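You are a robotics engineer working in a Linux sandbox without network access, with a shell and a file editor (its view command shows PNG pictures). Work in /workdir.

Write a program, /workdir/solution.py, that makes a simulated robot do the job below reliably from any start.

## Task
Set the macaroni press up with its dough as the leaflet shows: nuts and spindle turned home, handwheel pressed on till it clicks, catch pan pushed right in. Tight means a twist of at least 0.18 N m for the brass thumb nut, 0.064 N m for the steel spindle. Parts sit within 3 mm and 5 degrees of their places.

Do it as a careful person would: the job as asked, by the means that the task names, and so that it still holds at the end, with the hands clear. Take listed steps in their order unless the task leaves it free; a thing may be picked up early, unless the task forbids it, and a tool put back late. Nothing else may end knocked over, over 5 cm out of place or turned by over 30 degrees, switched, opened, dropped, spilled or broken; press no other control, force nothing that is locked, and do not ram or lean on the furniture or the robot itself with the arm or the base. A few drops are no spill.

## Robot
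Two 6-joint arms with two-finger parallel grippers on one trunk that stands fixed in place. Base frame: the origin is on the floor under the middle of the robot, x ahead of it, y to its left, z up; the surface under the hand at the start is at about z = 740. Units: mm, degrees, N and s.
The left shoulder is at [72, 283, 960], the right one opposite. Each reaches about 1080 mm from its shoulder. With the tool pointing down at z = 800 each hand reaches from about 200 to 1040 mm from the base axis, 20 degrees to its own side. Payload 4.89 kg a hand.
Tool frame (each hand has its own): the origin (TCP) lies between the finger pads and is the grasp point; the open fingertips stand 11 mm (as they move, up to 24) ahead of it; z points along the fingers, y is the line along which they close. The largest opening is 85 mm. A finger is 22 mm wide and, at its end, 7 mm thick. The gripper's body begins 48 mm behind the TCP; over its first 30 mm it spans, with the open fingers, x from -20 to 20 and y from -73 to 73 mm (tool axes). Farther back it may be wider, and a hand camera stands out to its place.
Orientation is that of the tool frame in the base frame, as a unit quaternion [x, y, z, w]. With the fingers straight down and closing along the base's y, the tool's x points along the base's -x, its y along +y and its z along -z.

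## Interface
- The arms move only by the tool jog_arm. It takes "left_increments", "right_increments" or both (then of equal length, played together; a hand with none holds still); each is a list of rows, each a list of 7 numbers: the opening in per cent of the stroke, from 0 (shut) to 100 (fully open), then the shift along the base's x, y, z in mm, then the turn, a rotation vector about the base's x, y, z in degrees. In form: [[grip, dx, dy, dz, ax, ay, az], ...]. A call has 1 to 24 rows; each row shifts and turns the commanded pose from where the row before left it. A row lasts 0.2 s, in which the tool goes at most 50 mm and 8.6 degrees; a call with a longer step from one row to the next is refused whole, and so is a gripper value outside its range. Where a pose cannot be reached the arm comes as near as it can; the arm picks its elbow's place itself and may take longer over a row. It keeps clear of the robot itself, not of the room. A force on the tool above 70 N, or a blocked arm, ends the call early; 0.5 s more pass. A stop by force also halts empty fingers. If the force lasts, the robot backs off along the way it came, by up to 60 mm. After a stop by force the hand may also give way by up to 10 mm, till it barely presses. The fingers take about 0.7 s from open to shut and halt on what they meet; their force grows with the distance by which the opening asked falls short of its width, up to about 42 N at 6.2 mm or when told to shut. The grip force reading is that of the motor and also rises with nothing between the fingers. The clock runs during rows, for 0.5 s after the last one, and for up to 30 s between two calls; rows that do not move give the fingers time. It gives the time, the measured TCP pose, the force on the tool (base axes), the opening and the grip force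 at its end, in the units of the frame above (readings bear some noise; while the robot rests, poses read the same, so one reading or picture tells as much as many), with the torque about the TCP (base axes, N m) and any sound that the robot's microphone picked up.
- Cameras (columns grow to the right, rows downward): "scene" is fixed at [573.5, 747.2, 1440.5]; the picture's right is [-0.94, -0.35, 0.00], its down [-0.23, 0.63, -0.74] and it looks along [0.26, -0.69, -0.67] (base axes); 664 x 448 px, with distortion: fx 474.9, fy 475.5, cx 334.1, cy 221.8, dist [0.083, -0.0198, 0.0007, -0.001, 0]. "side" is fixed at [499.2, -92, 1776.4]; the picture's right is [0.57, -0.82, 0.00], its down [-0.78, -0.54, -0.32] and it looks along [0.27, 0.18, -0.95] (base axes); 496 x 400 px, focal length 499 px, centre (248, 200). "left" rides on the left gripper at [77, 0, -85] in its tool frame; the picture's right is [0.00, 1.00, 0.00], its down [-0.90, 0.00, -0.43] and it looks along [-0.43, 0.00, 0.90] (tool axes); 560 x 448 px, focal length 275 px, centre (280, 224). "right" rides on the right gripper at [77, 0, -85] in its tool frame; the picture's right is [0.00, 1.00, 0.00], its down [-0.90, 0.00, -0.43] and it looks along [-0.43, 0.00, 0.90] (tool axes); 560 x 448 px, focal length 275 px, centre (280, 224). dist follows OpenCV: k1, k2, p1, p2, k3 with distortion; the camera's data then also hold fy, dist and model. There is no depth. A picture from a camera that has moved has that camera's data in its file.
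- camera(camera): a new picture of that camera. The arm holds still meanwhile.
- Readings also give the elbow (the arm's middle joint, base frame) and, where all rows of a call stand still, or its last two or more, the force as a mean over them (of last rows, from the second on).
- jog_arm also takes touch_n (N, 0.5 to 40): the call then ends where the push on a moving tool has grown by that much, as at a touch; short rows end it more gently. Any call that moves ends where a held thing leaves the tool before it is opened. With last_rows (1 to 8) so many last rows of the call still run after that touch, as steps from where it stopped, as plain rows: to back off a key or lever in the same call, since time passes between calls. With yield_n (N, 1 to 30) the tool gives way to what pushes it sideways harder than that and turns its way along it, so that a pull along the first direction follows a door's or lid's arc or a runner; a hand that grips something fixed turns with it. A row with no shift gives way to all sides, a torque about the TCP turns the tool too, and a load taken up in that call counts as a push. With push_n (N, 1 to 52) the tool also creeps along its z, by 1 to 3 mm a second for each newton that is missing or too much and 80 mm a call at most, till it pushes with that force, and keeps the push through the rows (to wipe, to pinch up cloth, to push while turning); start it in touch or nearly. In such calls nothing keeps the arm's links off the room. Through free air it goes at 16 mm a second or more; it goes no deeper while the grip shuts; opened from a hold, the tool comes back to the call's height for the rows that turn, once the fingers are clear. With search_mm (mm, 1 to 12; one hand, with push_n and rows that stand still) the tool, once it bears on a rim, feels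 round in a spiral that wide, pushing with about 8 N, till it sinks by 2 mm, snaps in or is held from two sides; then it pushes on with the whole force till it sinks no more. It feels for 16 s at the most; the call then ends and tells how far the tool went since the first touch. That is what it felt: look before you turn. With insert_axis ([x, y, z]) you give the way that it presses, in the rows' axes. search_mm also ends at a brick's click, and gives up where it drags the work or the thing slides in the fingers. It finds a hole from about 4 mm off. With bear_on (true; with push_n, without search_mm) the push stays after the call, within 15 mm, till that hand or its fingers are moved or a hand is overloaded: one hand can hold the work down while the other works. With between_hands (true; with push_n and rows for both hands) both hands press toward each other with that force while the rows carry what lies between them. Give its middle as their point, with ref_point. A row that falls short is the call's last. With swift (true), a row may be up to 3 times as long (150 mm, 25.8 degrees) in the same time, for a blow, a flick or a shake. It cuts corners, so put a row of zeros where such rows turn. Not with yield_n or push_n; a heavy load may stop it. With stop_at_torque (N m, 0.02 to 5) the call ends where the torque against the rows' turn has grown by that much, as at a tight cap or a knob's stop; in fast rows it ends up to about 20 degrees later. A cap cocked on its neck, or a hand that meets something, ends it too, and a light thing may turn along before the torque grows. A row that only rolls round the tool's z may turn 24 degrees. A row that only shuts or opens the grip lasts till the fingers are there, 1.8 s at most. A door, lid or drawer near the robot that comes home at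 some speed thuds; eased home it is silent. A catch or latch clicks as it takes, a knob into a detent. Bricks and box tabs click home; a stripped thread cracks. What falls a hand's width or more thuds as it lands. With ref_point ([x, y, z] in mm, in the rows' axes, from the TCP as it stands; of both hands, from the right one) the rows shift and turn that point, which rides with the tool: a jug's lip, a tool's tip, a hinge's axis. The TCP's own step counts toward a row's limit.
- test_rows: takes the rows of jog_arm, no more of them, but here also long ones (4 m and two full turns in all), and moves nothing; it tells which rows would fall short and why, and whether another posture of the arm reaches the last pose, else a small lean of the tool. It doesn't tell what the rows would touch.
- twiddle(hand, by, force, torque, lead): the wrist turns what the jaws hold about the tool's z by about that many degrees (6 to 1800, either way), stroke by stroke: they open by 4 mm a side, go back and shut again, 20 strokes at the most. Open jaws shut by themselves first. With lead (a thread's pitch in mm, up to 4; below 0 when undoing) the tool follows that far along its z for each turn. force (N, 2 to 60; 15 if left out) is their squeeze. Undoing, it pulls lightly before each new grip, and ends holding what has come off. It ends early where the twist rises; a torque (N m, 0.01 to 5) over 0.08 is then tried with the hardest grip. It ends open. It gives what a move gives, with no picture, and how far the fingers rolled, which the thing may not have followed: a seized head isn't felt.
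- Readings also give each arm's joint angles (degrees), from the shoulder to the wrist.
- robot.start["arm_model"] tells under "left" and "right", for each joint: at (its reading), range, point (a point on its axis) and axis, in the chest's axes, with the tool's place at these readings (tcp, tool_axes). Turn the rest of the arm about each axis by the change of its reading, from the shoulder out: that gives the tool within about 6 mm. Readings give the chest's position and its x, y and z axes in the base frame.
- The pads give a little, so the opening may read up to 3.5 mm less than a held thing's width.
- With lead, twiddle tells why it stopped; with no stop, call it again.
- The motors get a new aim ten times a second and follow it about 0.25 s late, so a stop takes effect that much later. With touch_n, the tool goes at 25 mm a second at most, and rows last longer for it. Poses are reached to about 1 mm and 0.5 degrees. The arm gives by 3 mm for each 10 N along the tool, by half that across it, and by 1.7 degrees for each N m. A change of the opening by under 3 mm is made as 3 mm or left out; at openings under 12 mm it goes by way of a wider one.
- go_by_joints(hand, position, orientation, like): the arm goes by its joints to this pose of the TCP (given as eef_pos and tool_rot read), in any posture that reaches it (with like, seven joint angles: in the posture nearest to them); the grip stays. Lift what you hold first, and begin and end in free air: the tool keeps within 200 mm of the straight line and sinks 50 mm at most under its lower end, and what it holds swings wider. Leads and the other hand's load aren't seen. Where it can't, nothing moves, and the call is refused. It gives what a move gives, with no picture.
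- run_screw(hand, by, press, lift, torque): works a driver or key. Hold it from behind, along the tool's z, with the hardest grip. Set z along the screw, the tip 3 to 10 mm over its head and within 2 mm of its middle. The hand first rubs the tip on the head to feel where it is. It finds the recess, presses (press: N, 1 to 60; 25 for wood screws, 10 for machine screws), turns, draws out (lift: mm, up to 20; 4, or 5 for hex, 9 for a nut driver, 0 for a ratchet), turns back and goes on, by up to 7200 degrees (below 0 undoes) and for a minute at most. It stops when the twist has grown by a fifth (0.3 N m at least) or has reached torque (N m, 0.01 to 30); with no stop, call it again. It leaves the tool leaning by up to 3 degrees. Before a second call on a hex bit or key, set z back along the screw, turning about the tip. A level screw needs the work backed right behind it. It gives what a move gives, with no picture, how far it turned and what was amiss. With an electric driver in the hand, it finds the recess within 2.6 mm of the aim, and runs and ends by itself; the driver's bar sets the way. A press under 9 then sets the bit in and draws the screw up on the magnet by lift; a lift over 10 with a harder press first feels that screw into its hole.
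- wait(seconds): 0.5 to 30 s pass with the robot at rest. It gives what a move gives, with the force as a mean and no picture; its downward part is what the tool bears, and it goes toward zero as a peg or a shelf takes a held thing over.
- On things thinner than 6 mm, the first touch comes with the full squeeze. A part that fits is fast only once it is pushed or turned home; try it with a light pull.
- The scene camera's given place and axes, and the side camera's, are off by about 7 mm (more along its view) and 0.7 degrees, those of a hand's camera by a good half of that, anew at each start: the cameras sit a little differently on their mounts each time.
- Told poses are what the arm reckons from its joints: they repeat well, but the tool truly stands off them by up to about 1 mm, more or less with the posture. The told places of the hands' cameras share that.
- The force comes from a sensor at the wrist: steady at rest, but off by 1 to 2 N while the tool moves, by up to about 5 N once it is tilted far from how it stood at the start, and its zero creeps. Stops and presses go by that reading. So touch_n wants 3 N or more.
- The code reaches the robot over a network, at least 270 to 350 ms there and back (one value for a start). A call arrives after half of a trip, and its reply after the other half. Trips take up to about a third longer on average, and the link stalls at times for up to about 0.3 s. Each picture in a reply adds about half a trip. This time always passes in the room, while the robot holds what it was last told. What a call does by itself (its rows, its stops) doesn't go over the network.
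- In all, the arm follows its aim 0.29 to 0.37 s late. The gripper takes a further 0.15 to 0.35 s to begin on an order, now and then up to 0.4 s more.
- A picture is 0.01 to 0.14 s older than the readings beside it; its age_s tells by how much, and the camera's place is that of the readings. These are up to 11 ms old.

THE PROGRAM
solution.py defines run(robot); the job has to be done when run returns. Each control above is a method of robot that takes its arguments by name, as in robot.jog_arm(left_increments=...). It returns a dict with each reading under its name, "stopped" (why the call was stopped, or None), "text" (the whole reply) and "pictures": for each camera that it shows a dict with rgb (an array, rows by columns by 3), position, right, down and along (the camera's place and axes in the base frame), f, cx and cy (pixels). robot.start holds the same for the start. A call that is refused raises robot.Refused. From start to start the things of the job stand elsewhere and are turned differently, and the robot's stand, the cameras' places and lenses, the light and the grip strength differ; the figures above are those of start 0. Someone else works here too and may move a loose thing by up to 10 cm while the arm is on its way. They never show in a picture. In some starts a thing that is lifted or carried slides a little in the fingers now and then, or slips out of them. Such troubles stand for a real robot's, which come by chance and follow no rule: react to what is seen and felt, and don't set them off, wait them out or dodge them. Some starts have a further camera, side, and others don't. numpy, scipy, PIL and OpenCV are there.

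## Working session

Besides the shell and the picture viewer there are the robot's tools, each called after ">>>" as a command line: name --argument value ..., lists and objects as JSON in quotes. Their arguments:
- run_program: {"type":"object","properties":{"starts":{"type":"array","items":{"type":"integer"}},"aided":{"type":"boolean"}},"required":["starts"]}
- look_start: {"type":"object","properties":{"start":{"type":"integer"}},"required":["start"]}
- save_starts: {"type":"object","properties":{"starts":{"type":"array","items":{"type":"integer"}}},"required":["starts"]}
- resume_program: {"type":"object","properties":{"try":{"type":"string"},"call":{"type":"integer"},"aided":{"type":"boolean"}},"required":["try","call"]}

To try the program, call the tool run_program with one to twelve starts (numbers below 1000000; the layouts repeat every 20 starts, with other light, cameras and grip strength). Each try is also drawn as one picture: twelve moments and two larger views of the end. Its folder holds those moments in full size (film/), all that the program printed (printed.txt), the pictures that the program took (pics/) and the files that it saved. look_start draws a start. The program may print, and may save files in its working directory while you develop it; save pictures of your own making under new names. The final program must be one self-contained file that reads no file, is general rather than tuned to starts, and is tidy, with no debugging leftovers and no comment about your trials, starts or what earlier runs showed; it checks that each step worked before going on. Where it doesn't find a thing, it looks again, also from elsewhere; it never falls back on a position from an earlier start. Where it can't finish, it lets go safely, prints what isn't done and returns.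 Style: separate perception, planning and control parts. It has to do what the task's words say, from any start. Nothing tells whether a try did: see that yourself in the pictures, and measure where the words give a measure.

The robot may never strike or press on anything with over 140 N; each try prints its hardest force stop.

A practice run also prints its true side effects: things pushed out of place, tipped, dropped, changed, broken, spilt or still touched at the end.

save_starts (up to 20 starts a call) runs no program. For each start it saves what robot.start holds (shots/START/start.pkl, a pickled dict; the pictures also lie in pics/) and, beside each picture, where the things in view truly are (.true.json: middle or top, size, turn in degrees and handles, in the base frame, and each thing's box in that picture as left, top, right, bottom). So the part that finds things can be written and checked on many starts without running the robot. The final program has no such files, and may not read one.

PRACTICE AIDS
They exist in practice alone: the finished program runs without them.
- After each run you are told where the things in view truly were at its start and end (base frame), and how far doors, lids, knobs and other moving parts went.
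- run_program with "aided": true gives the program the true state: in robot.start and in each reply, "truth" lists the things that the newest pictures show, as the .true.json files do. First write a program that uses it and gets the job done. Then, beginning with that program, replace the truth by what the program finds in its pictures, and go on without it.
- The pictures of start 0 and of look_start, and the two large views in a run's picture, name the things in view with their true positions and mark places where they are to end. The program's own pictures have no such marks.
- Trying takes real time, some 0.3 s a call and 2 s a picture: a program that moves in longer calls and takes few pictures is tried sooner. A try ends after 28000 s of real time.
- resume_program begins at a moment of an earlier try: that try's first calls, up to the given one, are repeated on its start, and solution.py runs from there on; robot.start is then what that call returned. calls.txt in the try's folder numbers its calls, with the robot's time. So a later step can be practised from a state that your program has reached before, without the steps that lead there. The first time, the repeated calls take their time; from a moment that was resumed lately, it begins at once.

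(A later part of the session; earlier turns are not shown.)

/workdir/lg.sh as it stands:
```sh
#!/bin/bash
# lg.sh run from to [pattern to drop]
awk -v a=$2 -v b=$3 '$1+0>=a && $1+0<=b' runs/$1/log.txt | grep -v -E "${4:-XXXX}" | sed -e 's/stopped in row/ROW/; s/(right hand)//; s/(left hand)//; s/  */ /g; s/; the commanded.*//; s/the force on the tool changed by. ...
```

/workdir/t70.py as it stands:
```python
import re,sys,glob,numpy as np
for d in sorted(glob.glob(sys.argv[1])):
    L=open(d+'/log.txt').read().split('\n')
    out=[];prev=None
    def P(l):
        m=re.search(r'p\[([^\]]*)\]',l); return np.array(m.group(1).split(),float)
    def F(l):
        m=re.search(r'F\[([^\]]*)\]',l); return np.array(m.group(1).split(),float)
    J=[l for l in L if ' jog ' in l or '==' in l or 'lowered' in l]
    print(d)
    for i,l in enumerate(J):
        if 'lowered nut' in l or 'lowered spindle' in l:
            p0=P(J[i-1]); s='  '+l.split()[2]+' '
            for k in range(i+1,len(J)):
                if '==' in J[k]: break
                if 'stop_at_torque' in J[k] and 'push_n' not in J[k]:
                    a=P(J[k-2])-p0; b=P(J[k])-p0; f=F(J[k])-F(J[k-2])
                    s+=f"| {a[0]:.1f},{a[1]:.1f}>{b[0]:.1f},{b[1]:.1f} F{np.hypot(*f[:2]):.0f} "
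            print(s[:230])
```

>>> run_program --starts '[238,223,227,230,233,239,224,228,222,236]' --aided true

```text
start 238: the program ran to its end; ended at 939 s after 380 calls; force stops 0; side effects: none; picture: runs/033_start238/film.png
truly, at the start (base frame, mm): red press stand middle [767.0, 15.0, 837.0], turned 13.0 degrees; brass macaroni die middle [631.0, 233.0, 757.0], turned -89.0 degrees; steel barrel middle [859.0, 157.0, 782.0], turned -2.0 degrees; pasta dough middle [632.0, 334.0, 776.0], turned -38.0 degrees; white plunger middle [706.0, 181.0, 763.0], turned -88.0 degrees; red press bridge middle [673.0, -217.0, 756.0], turned -85.0 degrees; steel catch pan middle [795.0, 279.0, 759.0], turned 52.0 degrees; brass thumb nut middle [769.0, -214.0, 757.0], turned 89.0 degrees; brass thumb nut middle [708.0, -337.0, 748.0], turned 86.0 degrees; steel spindle middle [821.0, -251.0, 792.0], turned -86.0 degrees; black handwheel middle [808.0, -152.0, 762.0], turned -86.0 degrees; fittings board middle [737.0, -202.0, 759.0], turned -86.0 degrees; dough board middle [740.0, 260.0, 744.0], turned -90.0 degrees
truly, at the end (base frame, mm): red press stand middle [767.0, 15.0, 837.0], turned 13.0 degrees; brass macaroni die middle [763.0, 35.0, 814.0], turned -31.0 degrees; steel barrel middle [763.0, 35.0, 847.0], turned -19.0 degrees; pasta dough middle [764.0, 36.0, 849.0], turned -82.0 degrees; white plunger middle [763.0, 35.0, 891.0], turned -91.0 degrees; red press bridge middle [763.0, 35.0, 915.0], turned -167.0 degrees; steel catch pan middle [879.0, 138.0, 754.0], turned 33.0 degrees; brass thumb nut middle [700.0, 21.0, 930.0], turned -127.0 degrees; brass thumb nut middle [825.0, 49.0, 930.0], turned -138.0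 degrees; steel spindle middle [821.0, -251.0, 792.0], turned -86.0 degrees; black handwheel middle [808.0, -152.0, 762.0], turned -86.0 degrees; red napkin middle [719.0, -509.0, 758.0], its own corners [[714.0, -594.0, 741.0], [632.0, -475.0, 741.0], [662.0, -463.0, 741.0], [818.0, -476.0, 741.0]], 29% lying open; blue t-shirt middle [748.0, 604.0, 784.0], its own corners (two of the hem, then the upper outer ends) [[859.0, 608.0, 743.0], [745.0, 605.0, 741.0], [848.0, 675.0, 741.0], [823.0, 545.0, 741.0]], the middle of its top edge [625.0, 636.0, 743.0], 12% lying open
pan laid ready: stopped in row 5 (left hand): the held thing left the tool; the commanded pose is now the measured one
pan laid ready: stopped in row 6 (left hand): the held thing left the tool; the commanded pose is now the measured one
pan laid ready: 104.70588235294117 is not a number from 0 to 100
pan laid ready: 104.70588235294117 is not a number from 0 to 100
pan laid ready: 104.70588235294117 is not a number from 0 to 100
pan laid ready: 104.70588235294117 is not a number from 0 to 100
press: pan laid ready: given up
Not in place: spindle, handwheel, pan

start 223: the program ran to its end; ended at 1120 s after 421 calls; force stops 0; side effects: none; picture: runs/033_start223/film.png
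truly, at the start (base frame, mm): red press stand middle [708.0, -25.0, 837.0], turned 31.0 degrees; brass macaroni die middle [567.0, 200.0, 756.0], turned 88.0 degrees; steel barrel middle [775.0, 165.0, 786.0], turned -90.0 degrees; pasta dough middle [610.0, 300.0, 776.0], turned -74.0 degrees; white plunger middle [692.0, 165.0, 763.0], turned -90.0 degrees; red press bridge middle [596.0, -250.0, 756.0], turned 83.0 degrees; steel catch pan middle [763.0, 309.0, 758.0], turned 75.0 degrees; brass thumb nut middle [660.0, -186.0, 757.0], turned 26.0 degrees; brass thumb nut middle [694.0, -342.0, 757.0], turned -87.0 degrees; steel spindle middle [770.0, -315.0, 792.0], turned -90.0 degrees; black handwheel middle [787.0, -252.0, 762.0], turned 105.0 degrees; dough board middle [690.0, 210.0, 744.0], turned -90.0 degrees; fittings board middle [690.0, -260.0, 759.0], turned -90.0 degrees; sauce ramekin middle [788.0, -313.0, 1450.0], turned -90.0 degrees
truly, at the end (base frame, mm): red press stand middle [708.0, -25.0, 837.0], turned 31.0 degrees; brass macaroni die middle [698.0, -8.0, 814.0], turned 116.0 degrees; steel barrel middle [698.0, -8.0, 847.0], turned -59.0 degrees; pasta dough middle [700.0, -8.0, 849.0], turned -75.0 degrees; white plunger middle [698.0, -8.0, 891.0], turned -89.0 degrees; red press bridge middle [698.0, -8.0, 915.0], turned -149.0 degrees; steel catch pan middle [707.0, -22.0, 764.0], turned 30.0 degrees; brass thumb nut middle [643.0, -41.0, 930.0], turned 91.0 degrees; brass thumb nut middle [753.0, 25.0, 930.0], turned 20.0 degrees; steel spindle middle [698.0, -8.0, 950.0], turned -113.0 degrees; black handwheel middle [698.0, -8.0, 995.0], turned 91.0 degrees; blue t-shirt middle [698.0, 554.0, 784.0], its own corners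 (two of the hem, then the upper outer ends) [[809.0, 558.0, 743.0], [695.0, 555.0, 741.0], [798.0, 625.0, 741.0], [773.0, 495.0, 741.0]], the middle of its top edge [575.0, 586.0, 743.0], 12% lying open; red napkin middle [669.0, -559.0, 758.0], its own corners [[664.0, -644.0, 741.0], [582.0, -525.0, 741.0], [612.0, -513.0, 741.0], [768.0, -526.0, 741.0]], 29% lying open; fittings board middle [690.0, -260.0, 759.0], turned -90.0 degrees; dough board middle [690.0, 210.0, 744.0], turned -90.0 degrees

start 227: the program ran to its end; ended at 1127 s after 461 calls; force stops 0; side effects: none; picture: runs/033_start227/film.png
truly, at the start (base frame, mm): red press stand middle [597.0, -28.0, 837.0], turned -149.0 degrees; brass macaroni die middle [522.0, 178.0, 756.0], turned -124.0 degrees; steel barrel middle [730.0, 166.0, 786.0], turned -93.0 degrees; pasta dough middle [507.0, 311.0, 771.0], turned 2.0 degrees; white plunger middle [594.0, 261.0, 763.0], turned -93.0 degrees; red press bridge middle [544.0, -261.0, 756.0], turned -90.0 degrees; steel catch pan middle [689.0, 269.0, 759.0], turned -93.0 degrees; brass thumb nut middle [650.0, -263.0, 757.0], turned 178.0 degrees; brass thumb nut middle [603.0, -308.0, 757.0], turned -174.0 degrees; steel spindle middle [713.0, -317.0, 792.0], turned -90.0 degrees; black handwheel middle [732.0, -225.0, 762.0], turned 151.0 degrees; fittings board middle [634.0, -262.0, 759.0], turned -90.0 degrees; dough board middle [647.0, 215.0, 744.0], turned -93.0 degrees; blue t-shirt middle [647.0, 555.0, 784.0], its own corners (two of the hem, then the upper outer ends) [[759.0, 558.0, 743.0], [645.0, 555.0, 741.0], [747.0, 626.0, 741.0], [723.0, 495.0, 741.0]], the middle of its top edge [524.0,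 586.0, 743.0], 12% lying open; press leaflet middle [912.0, 142.0, 873.0], turned -86.0 degrees
truly, at the end (base frame, mm): red press stand middle [597.0, -28.0, 837.0], turned -149.0 degrees; brass macaroni die middle [607.0, -46.0, 814.0], turned -139.0 degrees; steel barrel middle [608.0, -46.0, 847.0], turned -63.0 degrees; pasta dough middle [606.0, -45.0, 849.0], turned -72.0 degrees; white plunger middle [607.0, -46.0, 891.0], turned -108.0 degrees; red press bridge middle [607.0, -46.0, 915.0], turned -150.0 degrees; steel catch pan middle [598.0, -31.0, 764.0], turned -149.0 degrees; brass thumb nut middle [662.0, -13.0, 930.0], turned -28.0 degrees; brass thumb nut middle [552.0, -78.0, 930.0], turned -53.0 degrees; steel spindle middle [607.0, -46.0, 950.0], turned -121.0 degrees; black handwheel middle [607.0, -46.0, 995.0], turned 151.0 degrees; blue t-shirt middle [647.0, 555.0, 784.0], its own corners (two of the hem, then the upper outer ends) [[759.0, 558.0, 743.0], [645.0, 555.0, 741.0], [747.0, 626.0, 741.0], [723.0, 495.0, 741.0]], the middle of its top edge [524.0, 586.0, 743.0], 12% lying open; red napkin middle [619.0, -558.0, 758.0], its own corners [[614.0, -643.0, 741.0], [533.0, -525.0, 741.0], [562.0, -513.0, 741.0], [719.0, -525.0, 741.0]], 29% lying open; fittings board middle [634.0, -262.0, 759.0], turned -90.0 degrees; dough board middle [647.0, 215.0, 744.0], turned -93.0 degrees
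dough: it gives way in the fingers

start 230: the program ran to its end; ended at 1222 s after 473 calls; force stops 0; side effects: none; picture: runs/033_start230/film.png
truly, at the start (base frame, mm): red press stand middle [632.0, -85.0, 837.0], turned -180.0 degrees; brass macaroni die middle [605.0, 198.0, 757.0], turned -30.0 degrees; steel barrel middle [729.0, 84.0, 786.0], turned -92.0 degrees; pasta dough middle [468.0, 225.0, 764.0], turned 93.0 degrees; white plunger middle [647.0, 86.0, 763.0], turned -92.0 degrees; red press bridge middle [512.0, -241.0, 755.0], turned -33.0 degrees; steel catch pan middle [728.0, 233.0, 758.0], turned 71.0 degrees; brass thumb nut middle [663.0, -309.0, 757.0], turned -134.0 degrees; brass thumb nut middle [592.0, -382.0, 757.0], turned 167.0 degrees; steel spindle middle [720.0, -365.0, 792.0], turned -90.0 degrees; black handwheel middle [754.0, -231.0, 762.0], turned -117.0 degrees; dough board middle [646.0, 131.0, 744.0], turned -92.0 degrees; fittings board middle [640.0, -310.0, 759.0], turned -90.0 degrees; blue t-shirt middle [648.0, 504.0, 784.0], its own corners (two of the hem, then the upper outer ends) [[759.0, 508.0, 743.0], [645.0, 505.0, 741.0], [748.0, 575.0, 741.0], [723.0, 445.0, 741.0]], the middle of its top edge [525.0, 536.0, 743.0], 12% lying open; press leaflet middle [915.0, 122.0, 873.0], turned -91.0 degrees
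truly, at the end (base frame, mm): red press stand middle [632.0, -85.0, 837.0], turned -180.0 degrees; brass macaroni die middle [632.0, -106.0, 814.0], turned -45.0 degrees; steel barrel middle [632.0, -105.0, 847.0], turned -92.0 degrees; pasta dough middle [633.0, -106.0, 849.0], turned 42.0 degrees; white plunger middle [632.0, -105.0, 891.0], turned -106.0 degrees; red press bridge middle [632.0, -105.0, 915.0], turned 0.0 degrees; steel catch pan middle [632.0, -88.0, 764.0], turned -179.0 degrees; brass thumb nut middle [696.0, -105.0, 930.0], turned -5.0 degrees; brass thumb nut middle [568.0, -105.0, 930.0], turned -46.0 degrees; steel spindle middle [632.0, -105.0, 950.0], turned -142.0 degrees; black handwheel middle [632.0, -105.0, 995.0], turned -103.0 degrees; blue t-shirt middle [648.0, 504.0, 784.0], its own corners (two of the hem, then the upper outer ends) [[759.0, 508.0, 743.0], [645.0, 505.0, 741.0], [748.0, 575.0, 741.0], [723.0, 445.0, 741.0]], the middle of its top edge [525.0, 536.0, 743.0], 12% lying open; fittings board middle [640.0, -310.0, 759.0], turned -90.0 degrees; red napkin middle [619.0, -609.0, 758.0], its own corners [[614.0, -694.0, 741.0], [532.0, -575.0, 741.0], [562.0, -563.0, 741.0], [718.0, -576.0, 741.0]], 29% lying open
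dough: stopped in row 13 (left hand): the held thing left the tool; the commanded pose is now the measured one
pan: stopped in row 7 (left hand): the held thing left the tool; the commanded pose is now the measured one

start 233: the program ran to its end; ended at 982 s after 392 calls; force stops 0; side effects: none; picture: runs/033_start233/film.png
truly, at the start (base frame, mm): red press stand middle [621.0, 33.0, 837.0], turned -168.0 degrees; brass macaroni die middle [548.0, 230.0, 757.0], turned -92.0 degrees; steel barrel middle [740.0, 226.0, 786.0], turned -64.0 degrees; pasta dough middle [531.0, 323.0, 776.0], turned -17.0 degrees; white plunger middle [622.0, 212.0, 763.0], turned 29.0 degrees; red press bridge middle [550.0, -210.0, 756.0], turned -90.0 degrees; steel catch pan middle [667.0, 351.0, 759.0], turned -133.0 degrees; brass thumb nut middle [637.0, -181.0, 757.0], turned 2.0 degrees; brass thumb nut middle [610.0, -340.0, 748.0], turned 52.0 degrees; steel spindle middle [720.0, -265.0, 792.0], turned -90.0 degrees; black handwheel middle [689.0, -116.0, 762.0], turned 76.0 degrees; fittings board middle [640.0, -210.0, 759.0], turned -90.0 degrees; dough board middle [629.0, 272.0, 744.0], turned -92.0 degrees; red napkin middle [619.0, -509.0, 758.0], its own corners [[614.0, -594.0, 741.0], [532.0, -475.0, 741.0], [562.0, -463.0, 741.0], [718.0, -476.0, 741.0]], 29% lying open; press leaflet middle [908.0, 208.0, 873.0], turned -93.0 degrees; blue t-shirt middle [648.0, 604.0, 784.0], its own corners (two of the hem, then the upper outer ends) [[759.0, 608.0, 743.0], [645.0, 605.0, 741.0], [748.0, 675.0, 741.0], [723.0, 545.0, 741.0]], the middle of its top edge [525.0, 636.0, 743.0], 12% lying open
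truly, at the end (base frame, mm): red press stand middle [621.0, 33.0, 837.0], turned -168.0 degrees; brass macaroni die middle [624.0, 13.0, 814.0], turned -81.0 degrees; steel barrel middle [624.0, 13.0, 847.0], turned -67.0 degrees; pasta dough middle [625.0, 12.0, 849.0], turned -31.0 degrees; white plunger middle [624.0, 14.0, 891.0], turned 11.0 degrees; red press bridge middle [624.0, 14.0, 915.0], turned -168.0 degrees; steel catch pan middle [622.0, 30.0, 764.0], turned -168.0 degrees; brass thumb nut middle [687.0, 26.0, 930.0], turned 112.0 degrees; brass thumb nut middle [562.0, 0.0, 930.0], turned -174.0 degrees; steel spindle middle [624.0, 14.0, 950.0], turned -125.0 degrees; black handwheel middle [624.0, 14.0, 996.0], turned 88.0 degrees; red napkin middle [619.0, -509.0, 758.0], its own corners [[614.0, -594.0, 741.0], [532.0, -475.0, 741.0], [562.0, -463.0, 741.0], [718.0, -476.0, 741.0]], 29% lying open; blue t-shirt middle [648.0, 604.0, 784.0], its own corners (two of the hem, then the upper outer ends) [[759.0, 608.0, 743.0], [645.0, 605.0, 741.0], [748.0, 675.0, 741.0], [723.0, 545.0, 741.0]], the middle of its top edge [525.0, 636.0, 743.0], 12% lying open; dough board middle [629.0, 272.0, 744.0], turned -92.0 degrees; fittings board middle [640.0, -210.0, 759.0], turned -90.0 degrees
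dough: it was moved

start 239: the program ran to its end; ended at 1097 s after 443 calls; force stops 0; side effects: none; picture: runs/033_start239/film.png
truly, at the start (base frame, mm): red press stand middle [780.0, -85.0, 837.0], turned -87.0 degrees; brass macaroni die middle [657.0, 71.0, 757.0], turned 96.0 degrees; steel barrel middle [848.0, 124.0, 786.0], turned -69.0 degrees; pasta dough middle [612.0, 217.0, 776.0], turned 67.0 degrees; white plunger middle [733.0, 116.0, 763.0], turned -89.0 degrees; red press bridge middle [610.0, -310.0, 755.0], turned 123.0 degrees; steel catch pan middle [786.0, 215.0, 759.0], turned -89.0 degrees; brass thumb nut middle [742.0, -317.0, 757.0], turned -145.0 degrees; brass thumb nut middle [689.0, -440.0, 748.0], turned 117.0 degrees; steel spindle middle [820.0, -365.0, 792.0], turned -90.0 degrees; black handwheel middle [805.0, -298.0, 762.0], turned 85.0 degrees; dough board middle [730.0, 161.0, 744.0], turned -89.0 degrees; blue t-shirt middle [748.0, 504.0, 784.0], its own corners (two of the hem, then the upper outer ends) [[859.0, 508.0, 743.0], [745.0, 505.0, 741.0], [848.0, 575.0, 741.0], [823.0, 445.0, 741.0]], the middle of its top edge [625.0, 536.0, 743.0], 12% lying open; fittings board middle [740.0, -310.0, 759.0], turned -90.0 degrees; pasta basket middle [875.0, 339.0, 1472.0], turned -90.0 degrees; press leaflet middle [1015.0, 107.0, 873.0], turned -90.0 degrees
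truly, at the end (base frame, mm): red press stand middle [780.0, -85.0, 837.0], turned -87.0 degrees; brass macaroni die middle [799.0, -84.0, 814.0], turned 96.0 degrees; steel barrel middle [798.0, -84.0, 847.0], turned -126.0 degrees; pasta dough middle [801.0, -85.0, 849.0], turned 89.0 degrees; white plunger middle [799.0, -84.0, 891.0], turned -70.0 degrees; red press bridge middle [799.0, -85.0, 915.0], turned -87.0 degrees; steel catch pan middle [782.0, -85.0, 764.0], turned -85.0 degrees; brass thumb nut middle [796.0, -20.0, 930.0], turned -65.0 degrees; brass thumb nut middle [803.0, -148.0, 930.0], turned -142.0 degrees; steel spindle middle [799.0, -85.0, 950.0], turned -110.0 degrees; black handwheel middle [799.0, -85.0, 995.0], turned 133.0 degrees; blue t-shirt middle [748.0, 504.0, 784.0], its own corners (two of the hem, then the upper outer ends) [[859.0, 508.0, 743.0], [745.0, 505.0, 741.0], [848.0, 575.0, 741.0], [823.0, 445.0, 741.0]], the middle of its top edge [625.0, 536.0, 743.0], 12% lying open; fittings board middle [740.0, -310.0, 759.0], turned -90.0 degrees; red napkin middle [719.0, -609.0, 758.0], its own corners [[714.0, -694.0, 741.0], [632.0, -575.0, 741.0], [662.0, -563.0, 741.0], [818.0, -576.0, 741.0]], 29% lying open
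bridge: it is not where it was
bridge: it was moved

start 224: the program ran to its end; ended at 1152 s after 460 calls; force stops 0; side effects: none; picture: runs/033_start224/film.png
truly, at the start (base frame, mm): red press stand middle [653.0, 44.0, 837.0], turned -97.0 degrees; brass macaroni die middle [610.0, 215.0, 757.0], turned -90.0 degrees; steel barrel middle [798.0, 233.0, 786.0], turned 90.0 degrees; pasta dough middle [655.0, 413.0, 764.0], turned -7.0 degrees; white plunger middle [692.0, 215.0, 763.0], turned -90.0 degrees; red press bridge middle [562.0, -217.0, 755.0], turned 138.0 degrees; steel catch pan middle [790.0, 372.0, 756.0], turned 180.0 degrees; brass thumb nut middle [697.0, -165.0, 757.0], turned 37.0 degrees; brass thumb nut middle [680.0, -280.0, 757.0], turned 21.0 degrees; steel spindle middle [770.0, -265.0, 792.0], turned -90.0 degrees; black handwheel middle [780.0, -117.0, 762.0], turned -173.0 degrees; fittings board middle [690.0, -210.0, 759.0], turned -90.0 degrees; red napkin middle [669.0, -508.0, 758.0], its own corners [[664.0, -593.0, 741.0], [583.0, -475.0, 741.0], [612.0, -463.0, 741.0], [769.0, -475.0, 741.0]], 29% lying open; blue t-shirt middle [697.0, 605.0, 784.0], its own corners (two of the hem, then the upper outer ends) [[809.0, 608.0, 743.0], [695.0, 605.0, 741.0], [797.0, 676.0, 741.0], [773.0, 545.0, 741.0]], the middle of its top edge [574.0, 636.0, 743.0], 12% lying open; dough board middle [690.0, 260.0, 744.0], turned -90.0 degrees; pasta basket middle [825.0, 439.0, 1472.0], turned -90.0 degrees
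truly, at the end (base frame, mm): red press stand middle [652.0, 44.0, 837.0], turned -97.0 degrees; brass macaroni die middle [672.0, 42.0, 814.0], turned -114.0 degrees; steel barrel middle [672.0, 42.0, 847.0], turned 8.0 degrees; pasta dough middle [672.0, 42.0, 849.0], turned 119.0 degrees; white plunger middle [672.0, 42.0, 891.0], turned -137.0 degrees; red press bridge middle [672.0, 43.0, 915.0], turned -96.0 degrees; steel catch pan middle [655.0, 44.0, 764.0], turned -98.0 degrees; brass thumb nut middle [665.0, -22.0, 930.0], turned 154.0 degrees; brass thumb nut middle [680.0, 105.0, 930.0], turned 144.0 degrees; steel spindle middle [672.0, 43.0, 950.0], turned -118.0 degrees; black handwheel middle [672.0, 43.0, 995.0], turned -165.0 degrees; red napkin middle [669.0, -508.0, 758.0], its own corners [[664.0, -593.0, 741.0], [583.0, -475.0, 741.0], [612.0, -463.0, 741.0], [769.0, -475.0, 741.0]], 29% lying open; blue t-shirt middle [697.0, 605.0, 784.0], its own corners (two of the hem, then the upper outer ends) [[809.0, 608.0, 743.0], [695.0, 605.0, 741.0], [797.0, 676.0, 741.0], [773.0, 545.0, 741.0]], the middle of its top edge [574.0, 636.0, 743.0], 12% lying open; dough board middle [690.0, 260.0, 744.0], turned -90.0 degrees; fittings board middle [690.0, -210.0, 759.0], turned -90.0 degrees
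dough: it gives way in the fingers
dough: it gives way in the fingers

start 228: the program ran to its end; ended at 1210 s after 457 calls; force stops 0; side effects: none; picture: runs/033_start228/film.png
truly, at the start (base frame, mm): red press stand middle [702.0, 19.0, 837.0], turned 95.0 degrees; brass macaroni die middle [561.0, 186.0, 757.0], turned 73.0 degrees; steel barrel middle [740.0, 199.0, 786.0], turned 77.0 degrees; pasta dough middle [526.0, 294.0, 776.0], turned -47.0 degrees; white plunger middle [664.0, 183.0, 763.0], turned -87.0 degrees; red press bridge middle [550.0, -210.0, 756.0], turned -90.0 degrees; steel catch pan middle [680.0, 360.0, 759.0], turned 173.0 degrees; brass thumb nut middle [630.0, -132.0, 757.0], turned -10.0 degrees; brass thumb nut middle [631.0, -338.0, 748.0], turned 57.0 degrees; steel spindle middle [720.0, -265.0, 792.0], turned -90.0 degrees; black handwheel middle [704.0, -195.0, 762.0], turned 29.0 degrees; fittings board middle [640.0, -210.0, 759.0], turned -90.0 degrees; dough board middle [640.0, 260.0, 744.0], turned -90.0 degrees; blue t-shirt middle [648.0, 604.0, 784.0], its own corners (two of the hem, then the upper outer ends) [[759.0, 608.0, 743.0], [645.0, 605.0, 741.0], [748.0, 675.0, 741.0], [723.0, 545.0, 741.0]], the middle of its top edge [525.0, 636.0, 743.0], 12% lying open; press leaflet middle [910.0, 238.0, 873.0], turned -91.0 degrees; red napkin middle [619.0, -509.0, 758.0], its own corners [[614.0, -594.0, 741.0], [532.0, -475.0, 741.0], [562.0, -463.0, 741.0], [718.0, -476.0, 741.0]], 29% lying open
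truly, at the end (base frame, mm): red press stand middle [701.0, 19.0, 837.0], turned 95.0 degrees; brass macaroni die middle [682.0, 18.0, 814.0], turned 73.0 degrees; steel barrel middle [682.0, 18.0, 847.0], turned 21.0 degrees; pasta dough middle [681.0, 17.0, 849.0], turned -56.0 degrees; white plunger middle [681.0, 17.0, 891.0], turned -97.0 degrees; red press bridge middle [682.0, 18.0, 915.0], turned 95.0 degrees; steel catch pan middle [698.0, 20.0, 764.0], turned 95.0 degrees; brass thumb nut middle [687.0, -46.0, 930.0], turned 71.0 degrees; brass thumb nut middle [676.0, 81.0, 930.0], turned 149.0 degrees; steel spindle middle [682.0, 18.0, 950.0], turned -105.0 degrees; black handwheel middle [682.0, 18.0, 995.0], turned 75.0 degrees; red napkin middle [619.0, -509.0, 758.0], its own corners [[614.0, -594.0, 741.0], [532.0, -475.0, 741.0], [562.0, -463.0, 741.0], [718.0, -476.0, 741.0]], 29% lying open; blue t-shirt middle [648.0, 604.0, 784.0], its own corners (two of the hem, then the upper outer ends) [[759.0, 608.0, 743.0], [645.0, 605.0, 741.0], [748.0, 675.0, 741.0], [723.0, 545.0, 741.0]], the middle of its top edge [525.0, 636.0, 743.0], 12% lying open; dough board middle [640.0, 260.0, 744.0], turned -90.0 degrees; fittings board middle [640.0, -210.0, 759.0], turned -90.0 degrees
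dough: it gives way in the fingers
pan: the fingers met something
pan: it is not right in

start 222: the program ran to its end; ended at 923 s after 382 calls; force stops 0; side effects: none; picture: runs/033_start222/film.png
truly, at the start (base frame, mm): red press stand middle [683.0, -131.0, 837.0], turned -164.0 degrees; brass macaroni die middle [592.0, 73.0, 757.0], turned -154.0 degrees; steel barrel middle [791.0, 34.0, 786.0], turned -137.0 degrees; pasta dough middle [649.0, 177.0, 776.0], turned -48.0 degrees; white plunger middle [701.0, 64.0, 763.0], turned -86.0 degrees; red press bridge middle [580.0, -352.0, 756.0], turned 87.0 degrees; steel catch pan middle [764.0, 200.0, 759.0], turned -101.0 degrees; brass thumb nut middle [677.0, -273.0, 757.0], turned -127.0 degrees; brass thumb nut middle [667.0, -424.0, 757.0], turned 137.0 degrees; steel spindle middle [759.0, -413.0, 792.0], turned -89.0 degrees; black handwheel middle [777.0, -342.0, 762.0], turned 97.0 degrees; fittings board middle [677.0, -360.0, 759.0], turned -89.0 degrees; dough board middle [696.0, 108.0, 744.0], turned -86.0 degrees; red napkin middle [669.0, -658.0, 758.0], its own corners [[664.0, -743.0, 741.0], [583.0, -625.0, 741.0], [612.0, -613.0, 741.0], [769.0, -625.0, 741.0]], 29% lying open
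truly, at the end (base frame, mm): red press stand middle [683.0, -131.0, 837.0], turned -164.0 degrees; brass macaroni die middle [688.0, -151.0, 814.0], turned -143.0 degrees; steel barrel middle [688.0, -151.0, 847.0], turned -121.0 degrees; pasta dough middle [689.0, -149.0, 849.0], turned -46.0 degrees; white plunger middle [688.0, -150.0, 891.0], turned -99.0 degrees; red press bridge middle [688.0, -151.0, 915.0], turned -163.0 degrees; steel catch pan middle [684.0, -134.0, 764.0], turned -163.0 degrees; brass thumb nut middle [627.0, -169.0, 930.0], turned -75.0 degrees; brass thumb nut middle [750.0, -132.0, 930.0], turned -114.0 degrees; steel spindle middle [688.0, -151.0, 950.0], turned -127.0 degrees; black handwheel middle [688.0, -151.0, 995.0], turned 86.0 degrees; blue t-shirt middle [697.0, 455.0, 784.0], its own corners (two of the hem, then the upper outer ends) [[809.0, 458.0, 743.0], [695.0, 455.0, 741.0], [797.0, 526.0, 741.0], [773.0, 395.0, 741.0]], the middle of its top edge [574.0, 486.0, 743.0], 12% lying open; fittings board middle [677.0, -360.0, 759.0], turned -89.0 degrees; red napkin middle [669.0, -658.0, 758.0], its own corners [[664.0, -743.0, 741.0], [583.0, -625.0, 741.0], [612.0, -613.0, 741.0], [769.0, -625.0, 741.0]], 29% lying open

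start 236: the program ran to its end; ended at 1027 s after 411 calls; force stops 0; side effects: none; picture: runs/033_start236/film.png
truly, at the start (base frame, mm): red press stand middle [554.0, 99.0, 837.0], turned 171.0 degrees; brass macaroni die middle [475.0, 253.0, 757.0], turned 64.0 degrees; steel barrel middle [685.0, 257.0, 786.0], turned -9.0 degrees; pasta dough middle [488.0, 400.0, 776.0], turned -46.0 degrees; white plunger middle [592.0, 265.0, 763.0], turned -90.0 degrees; red press bridge middle [464.0, -111.0, 755.0], turned 29.0 degrees; steel catch pan middle [636.0, 393.0, 759.0], turned 91.0 degrees; brass thumb nut middle [605.0, -68.0, 757.0], turned 137.0 degrees; brass thumb nut middle [558.0, -235.0, 757.0], turned 88.0 degrees; steel spindle middle [659.0, -217.0, 792.0], turned -97.0 degrees; black handwheel middle [633.0, -156.0, 762.0], turned -79.0 degrees; fittings board middle [585.0, -153.0, 759.0], turned -97.0 degrees; red napkin middle [569.0, -459.0, 758.0], its own corners [[564.0, -544.0, 741.0], [482.0, -425.0, 741.0], [512.0, -413.0, 741.0], [668.0, -426.0, 741.0]], 29% lying open; blue t-shirt middle [598.0, 654.0, 784.0], its own corners (two of the hem, then the upper outer ends) [[709.0, 658.0, 743.0], [595.0, 655.0, 741.0], [698.0, 725.0, 741.0], [673.0, 595.0, 741.0]], the middle of its top edge [475.0, 686.0, 743.0], 12% lying open; dough board middle [590.0, 310.0, 744.0], turned -90.0 degrees; press leaflet middle [868.0, 243.0, 873.0], turned -86.0 degrees
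truly, at the end (base frame, mm): red press stand middle [553.0, 99.0, 837.0], turned 171.0 degrees; brass macaroni die middle [551.0, 79.0, 814.0], turned 63.0 degrees; steel barrel middle [550.0, 78.0, 847.0], turned -17.0 degrees; pasta dough middle [549.0, 78.0, 849.0], turned -71.0 degrees; white plunger middle [551.0, 79.0, 891.0], turned -114.0 degrees; red press bridge middle [550.0, 78.0, 915.0], turned -9.0 degrees; steel catch pan middle [554.0, 96.0, 764.0], turned 172.0 degrees; brass thumb nut middle [614.0, 69.0, 930.0], turned -118.0 degrees; brass thumb nut middle [487.0, 89.0, 930.0], turned -114.0 degrees; steel spindle middle [550.0, 78.0, 950.0], turned -93.0 degrees; black handwheel middle [550.0, 78.0, 995.0], turned -119.0 degrees; red napkin middle [569.0, -459.0, 758.0], its own corners [[564.0, -544.0, 741.0], [482.0, -425.0, 741.0], [512.0, -413.0, 741.0], [668.0, -426.0, 741.0]], 29% lying open; dough board middle [590.0, 310.0, 744.0], turned -90.0 degrees; blue t-shirt middle [598.0, 654.0, 784.0], its own corners (two of the hem, then the upper outer ends) [[709.0, 658.0, 743.0], [595.0, 655.0, 741.0], [698.0, 725.0, 741.0], [673.0, 595.0, 741.0]], the middle of its top edge [475.0, 686.0, 743.0], 12% lying open; fittings board middle [585.0, -153.0, 759.0], turned -97.0 degrees
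handwheel: stopped in row 16 (right hand): the held thing left the tool; the commanded pose is now the measured one
```

```bash
cd /workdir; W=210 ./lg.sh 033_start238 770 940; python t70.py 'runs/033_*' | grep -o "F[0-9]*" | sort | uniq -c | sort -k2.2n | tr '\n' ' '; grep "dough offset" runs/033_*/log.txt | cut -c10-160
```

```text
 772.1 jog r n51 {'stop_at_torque': 0.12} p[701.3 19.3 949.8] roll-45 w27.5/0 ff40.1 F[-0.6 -0.7 0.1] Mz-0.11 ROW 22 : TORQUE
 772.1 screw height -0.4 twist -0.11 [(700, 21, 930, -119, 0), (825, 49, 930, -138, 0)]
 773.6 jog r n3 p[701.3 19.3 949.8] roll-43 w27.5/0 ff39.5 F[-0.1 -0.2 0.7] Mz0.13 
 773.6 screw height -0.4 twist 0.13 [(700, 21, 930, -121, 0), (825, 49, 930, -138, 0)]
 775.1 jog r n3 p[701.3 19.3 949.7] roll-40 w27.5/0 ff39.9 F[ 0.5 -0.6 0.2] Mz0.08 
 775.1 screw height -0.5 twist 0.08 [(700, 21, 930, -124, 0), (825, 49, 930, -138, 0)]
 776.6 jog r n3 p[701.3 19.3 949.7] roll-37 w27.5/0 ff39.8 F[-1.1 -0.6 0.6] Mz0.26 
 776.6 screw height -0.5 twist 0.26 [(700, 21, 930, -127, 0), (825, 49, 930, -138, 0)]
 778.2 jog r n1 p[701.3 19.3 949.7] roll-36 w42.2/42 ff0.1 F[-0.9 -0.3 0.2] Mz-0.01 
 780.3 jog r n6 p[701.7 19.3 974.5] roll-36 w42.2/42 ff0.0 F[-0.1 0. 0.1] Mz-0.01 
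 782.7 jog r n4 p[700.9 18.9 983.3] roll-36 w85.1/85 ff0.1 F[-0.2 -0.2 -0.4] Mz0.0 
 782.7 look #67 r [-0.4 0.2 -0.1]
 782.7 stand [763.1 32.6 740.3] y13 t0.0 moved 0.6 [(767, 15, 837, 13, 0)] 0.86
 782.7 == nut: done
 788.2 jog r n18 p[ 429.9 -420.4 1039.8] roll-21 w85.1/85 ff0.1 F[ 0.9 0.6 -0.1] Mz0.0 
 793.1 jog l n20 p[799. 277.3 892.7] roll39 w84.8/85 ff0.0 F[-0.6 -2.6 1.5] Mz0.01 
 793.1 look #68 l [-0.2 -0.2 0.4]
 797.4 jog l n14 p[798.8 277.2 892.8] roll-40 w84.8/85 ff0.0 F[-0.6 -2.3 1.2] Mz-0.01 
 797.4 look #69 l [-0.3 -0.2 0.1]
 797.4 recognise pan [68, 69] 0.76 ev239 t0 [782.3 289.6 759.6] [(795, 279, 759, 52, 0)]
 797.4 grasp 0.51 grip (0, -55, 13) lean 10 spare 20 [828.3 254. 780.8] y-38 t170.0
 806.4 jog l n22 p[835.1 248.6 829.6] roll-147 w36.8/36 ff0.0 F[-1.1 -1.6 1.1] Mz-0.04 
 806.4 look #70 l [-0.3 0.3 -0.1]
 810.5 jog l n13 {'touch_n': 5.0} p[828. 253.3 782.1] roll-147 w36.8/36 ff0.1 F[-1. -2.2 0.6] Mz-0.07 
 811.8 jog l n2 p[828.1 253.4 781.7] roll-147 w36.8/36 ff0.0 F[-0.8 -2.3 0.5] Mz-0.06 
 813.3 jog l n1 p[828.1 253.4 781.7] roll-147 w16.0/0 ff39.5 F[-1.1 -2.4 0.5] Mz-0.06 
 815.5 jog l n6 p[828.2 253.4 806.8] roll-147 w16.0/0 ff40.0 F[-0.7 -2.1 0.7] Mz-0.06 
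 817.4 jog l n28 p[828.2 253. 928. ] roll-147 w0.0/0 ff31.6 F[-0.6 -2.3 1. ] Mz-0.07 ROW 5 : the held thing left the tool
 817.4 == pan laid ready: ROW 5 : the held thing left the tool
 818.8 jog l n2 p[828.2 253. 928. ] roll-147 w0.0/0 ff32.1 F[-0.6 -2.2 0.5] Mz-0.07 
 820.3 jog l n1 p[828.2 253. 928. ] roll-147 w12.2/12 ff0.0 F[-0.4 -2.4 0.7] Mz-0.07 
 823.4 jog l n11 {'touch_n': 6} p[831.8 250. 957.2] roll-147 w12.2/12 ff0.1 F[-0.7 -2.5 1.5] Mz-0.08 
 824.8 jog l n2 p[831.9 250. 957.2] roll-147 w12.2/12 ff0.1 F[-0.6 -2.4 1.4] Mz-0.08 
 828.5 jog l n14 p[ 776.8 -26.6 1000.5] roll-95 w85.1/85 ff0.1 F[-1.2 -1.4 1.5] Mz-0.01 
 828.5 look #71 l [ 0.1 0.4 -0. ]
 832.1 jog l n11 p[ 775.7 -25.9 1001. ] roll-146 w85.1/85 ff0.1 F[-1.3 -1.7 1.8] Mz0.0 
 832.1 look #72 l [-0.1 0.4 0.1]
 832.1 stand [764.5 34.2 740.3] y13 t0.0 moved 2.1 [(767, 15, 837, 13, 0)] 0.73
 832.1 on press pan None
 832.1 pan on stand None [(829, 236, 759, 8, 0)]
 839.6 jog l n24 p[828.6 233.8 892.1] roll-44 w85.1/85 ff0.0 F[-2.2 -1.8 2.8] Mz-0.01 
 839.6 look #73 l [-0.1 0.2 0.1]
 843.9 jog l n14 p[828.5 233.5 892.2] roll36 w85.1/85 ff0.0 F[-1.5 -2.1 1.4] Mz0.0 
 843.9 look #74 l [ 0.2 -0.3 0.2]
 843.9 recognise pan [73, 74] 0.68 ev193 t0 [828.3 252. 759.2] [(829, 236, 759, 8, 0)]
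 843.9 grasp 0.76 grip (0, -55, 13) lean 5 spare 20 [836.3 196. 780.6] y-82 t175.0
 854.5 jog l n25 p[837.9 191.6 830.7] roll-106 w36.5/36 ff0.0 F[-1.4 -2.1 1. ] Mz-0.02 
 854.5 look #75 l [0.1 0.4 0.2]
 858.5 jog l n13 {'touch_n': 5.0} p[836.4 196.4 781.3] roll-106 w36.5/36 ff0.1 F[-0.8 -1.5 1.2] Mz0.0 
 859.8 jog l n2 p[836.3 196.3 781.4] roll-106 w36.5/36 ff0.1 F[-0.8 -1.5 1.3] Mz0.0 
 861.6 jog l n1 p[836.4 196.2 781.4] roll-106 w16.0/0 ff40.3 F[-1.5 -1.3 1.5] Mz-0.01 
 863.7 jog l n6 p[836.1 196.3 805.9] roll-106 w16.0/0 ff39.6 F[-1. -1.6 -0.2] Mz-0.04 
 865.8 jog l n27 p[836. 196.2 943.4] roll-106 w0.0/0 ff32.0 F[-1.5 -2.1 1.1] Mz-0.05 ROW 6 : the held thing left the tool
 865.8 == pan laid ready: ROW 6 : the held thing left the tool
 867.2 jog l n2 p[836.1 196.3 943.2] roll-106 w0.0/0 ff32.3 F[-1.4 -2.2 1.1] Mz-0.05 
 868.7 jog l n1 p[836.1 196.2 943.2] roll-106 w12.2/12 ff0.1 F[-1.3 -2.1 1.2] Mz-0.04 
 871.6 jog l n10 {'touch_n': 6} p[836.2 193.7 973.2] roll-107 w12.2/12 ff0.0 F[-1.2 -2.3 1.5] Mz-0.04 
 873.0 jog l n2 p[836.3 193.6 973.1] roll-107 w12.2/12 ff0.1 F[-1.4 -2.4 1.4] Mz-0.04 
 878.3 jog l n22 p[ 714.7 364.2 1045.3] roll7 w85.1/85 ff0.2 F[-1.1 -1.7 0.6] Mz-0.01 
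 878.3 look #76 l [-0.3 0. 0.1]
 881.4 jog l n8 p[ 849.8 334.2 1045.1] roll4 w85.1/85 ff0.0 F[-2.4 -1.5 1.4] Mz-0.01 
 881.4 look #77 l [ 0.1 -0.2 0.1]
 884.4 jog l n8 p[ 794.4 204.1 1044.7] roll-6 w85.1/85 ff0.1 F[-1.7 -0.8 1.1] Mz-0.01 
 884.4 look #78 l [0.2 0.2 0.1]
 884.4 search spindle [76, 77, 78] ['0.31 [644.3 544.6 739.4] y-4 t2.0', '0.22 [754.7 75.1 808.2] y9 t0.9', '0.20 [814.4 69.9 803. ] y4 t0.5']
 884.4 search handwheel [76, 77, 78] ['0.37 [767.7 52.2 931.2] y-80 t46.1', '0.37 [892.1 122.5 745.2] y0 t47.6', '0.28 [883. 138.2 757.8] y-80 t47.5']
 884.4 search pan [76, 77, 78] ['0.70 [872.2 151.5 747.3] y33 t5.9', '0.39 [896.3 160.9 744.7] y9 t8.0', '0.37 [861.7 133.2 740.9] y55 t4.5']
 893.2 jog l n20 p[ 777.6 -24.8 1000.7] roll-95 w85.1/85 ff0.1 F[-0.8 -1.7 1.7] Mz0.01 
 893.2 look #79 l [-0.1 0.2 0. ]
 896.8 jog l n11 p[ 777.4 -24. 1000.3] roll-146 w85.1/85 ff0.0 F[-0.9 -1.7 1.3] Mz-0.01 
 896.8 look #80 l [-0.1 0.1 0.2]
 896.8 stand [764.6 33.9 740.4] y13 t0.0 moved 0.3 [(767, 15, 837, 13, 0)] 0.71
 896.8 on press pan None
 896.8 pan on stand None [(879, 138, 754, 33, 9)]
 904.0 jog l n23 p[884.4 134.4 891.9] roll-50 w85.1/85 ff0.0 F[-1.8 -1.5 2.1] Mz0.02 
 904.0 look #81 l [0.1 0.1 0.1]
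 908.3 jog l n15 p[884.2 134.3 907.8] roll30 w85.1/85 ff0.0 F[-1.6 -2.1 0.9] Mz0.0 
 908.3 look #82 l [-0. -0.3 0.2]
 908.3 recognise pan [81, 82] 0.72 ev213 t9 [871.4 152.4 758.8] [(879, 138, 754, 33, 9)]
 914.5 jog l n17 p[908.6 164.2 892.3] roll122 w85.1/85 ff0.1 F[-1.2 -1.2 1.5] Mz0.01 
 914.5 look #83 l [-0.2 -0.2 0.1]
 924.5 jog l n38 p[895.4 108. 922.1] roll-142 w85.1/85 ff0.1 F[-1.4 -1.4 1.6] Mz0.0 
 924.5 look #84 l [-0.3 0.3 0.2]
 924.5 recognise pan [81, 82, 83, 84] 0.66 ev353 t10 [871.1 152.4 759.2] [(879, 138, 754, 33, 9)]
 924.5 grasp 12.97 grip (0, -55, 13) lean -10 spare 20 [901. 106.7 771.4] y-57 t179.6
 924.5 grasp 0.39 grip (0, 0, 12) lean 15 spare 20 [870.8 152.9 770.4] y123 t174.6
 924.5 == pan laid ready: 104.70588235294117 is not a number from 0 to 100
 924.5 == pan laid ready: 104.70588235294117 is not a number from 0 to 100
 924.5 == pan laid ready: 104.70588235294117 is not a number from 0 to 100
 924.5 == pan laid ready: 104.70588235294117 is not a number from 0 to 100
 924.5 == press: pan laid ready: given up
 924.5 == Not in place: spindle, handwheel, pan
 938.6 jog l n31 p[ 431.2 420. 1040.5] roll21 w85.1/85 ff0.1 F[-1. -1. 1.9] Mz0.01 
 938.6 END
      1 F8       2 F5      23 F4      24 F2      30 F3      36 F0      60 F1 start222/log.txt: 212.6  dough offset [-0.   1.9] |1.9| barrel [-0.3  0.3] [(689, -149, 849, -45, 0)] [(688, -150, 847, -121, 0)] [(683, -131, 837, -16
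start222/log.txt: 233.0  dough offset [-0.1  1.5] |1.5| barrel [-0.5 -1.3] [(689, -149, 849, -46, 0)] [(688, -152, 847, -121, 0)] [(683, -131, 837, -16
start223/log.txt: 297.2  dough offset [1.2 0.2] |1.2| barrel [0.1 0.1] [(700, -8, 849, -75, 0)] [(698, -8, 847, -59, 0)] [(708, -25, 837, 31, 0)]
start224/log.txt: 387.2  dough offset [-0.5  0.4] |0.7| barrel [-0.9  0.8] [(672, 42, 849, 119, 180)] [(672, 43, 847, 8, 0)] [(653, 44, 837, -97, 0)]
start227/log.txt: 344.0  dough offset [-1.9  2.2] |2.9| barrel [-0.5  0.5] [(605, -44, 849, -72, 0)] [(607, -45, 847, -63, 0)] [(597, -28, 837, -149, 0
start227/log.txt: 365.5  dough offset [-2.1  1.5] |2.6| barrel [ 0.8 -1.1] [(606, -45, 849, -72, 0)] [(608, -47, 847, -63, 0)] [(597, -28, 837, -149, 0
start227/log.txt: 386.3  dough offset [-2.   1.4] |2.5| barrel [ 1.2 -0.8] [(606, -45, 849, -72, 0)] [(608, -46, 847, -63, 0)] [(597, -28, 837, -149, 0
start228/log.txt: 329.3  dough offset [-2.5 -0.9] |2.6| barrel [0.3 0.1] [(680, 16, 849, -57, 0)] [(682, 18, 847, 22, 0)] [(702, 19, 837, 95, 0)]
start228/log.txt: 351.2  dough offset [-1.2 -0.7] |1.4| barrel [1.6 0.1] [(681, 17, 849, -56, 0)] [(683, 18, 847, 21, 0)] [(702, 19, 837, 95, 0)]
start230/log.txt: 354.8  dough offset [ 0.5 -0.2] |0.6| barrel [-0.3 -0.1] [(633, -106, 849, 42, 180)] [(632, -105, 847, -92, 0)] [(632, -85, 837, -180
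start233/log.txt: 251.3  dough offset [ 0.  -0.6] |0.6| barrel [-0.7  0.4] [(625, 12, 849, -31, 0)] [(624, 13, 847, -67, 0)] [(621, 33, 837, -168, 0)]
start236/log.txt: 223.6  dough offset [-1.6 -0.4] |1.7| barrel [-0.3 -0.3] [(549, 78, 849, -71, 0)] [(550, 79, 847, -17, 0)] [(554, 99, 837, 171, 0)]
start238/log.txt: 296.0  dough offset [-0.   1.7] |1.7| barrel [0.  0.1] [(764, 36, 849, -82, 0)] [(763, 35, 847, -19, 0)] [(767, 15, 837, 13, 0)]
start239/log.txt: 226.5  dough offset [ 1.9 -1.1] |2.2| barrel [ 0.2 -0.8] [(802, -85, 849, 89, 0)] [(800, -85, 847, -126, 0)] [(780, -85, 837, -87, 0)
start239/log.txt: 247.8  dough offset [ 1.3 -0.7] |1.4| barrel [-1.2  0.4] [(801, -85, 849, 89, 0)] [(799, -84, 847, -126, 0)] [(780, -85, 837, -87, 0)
```

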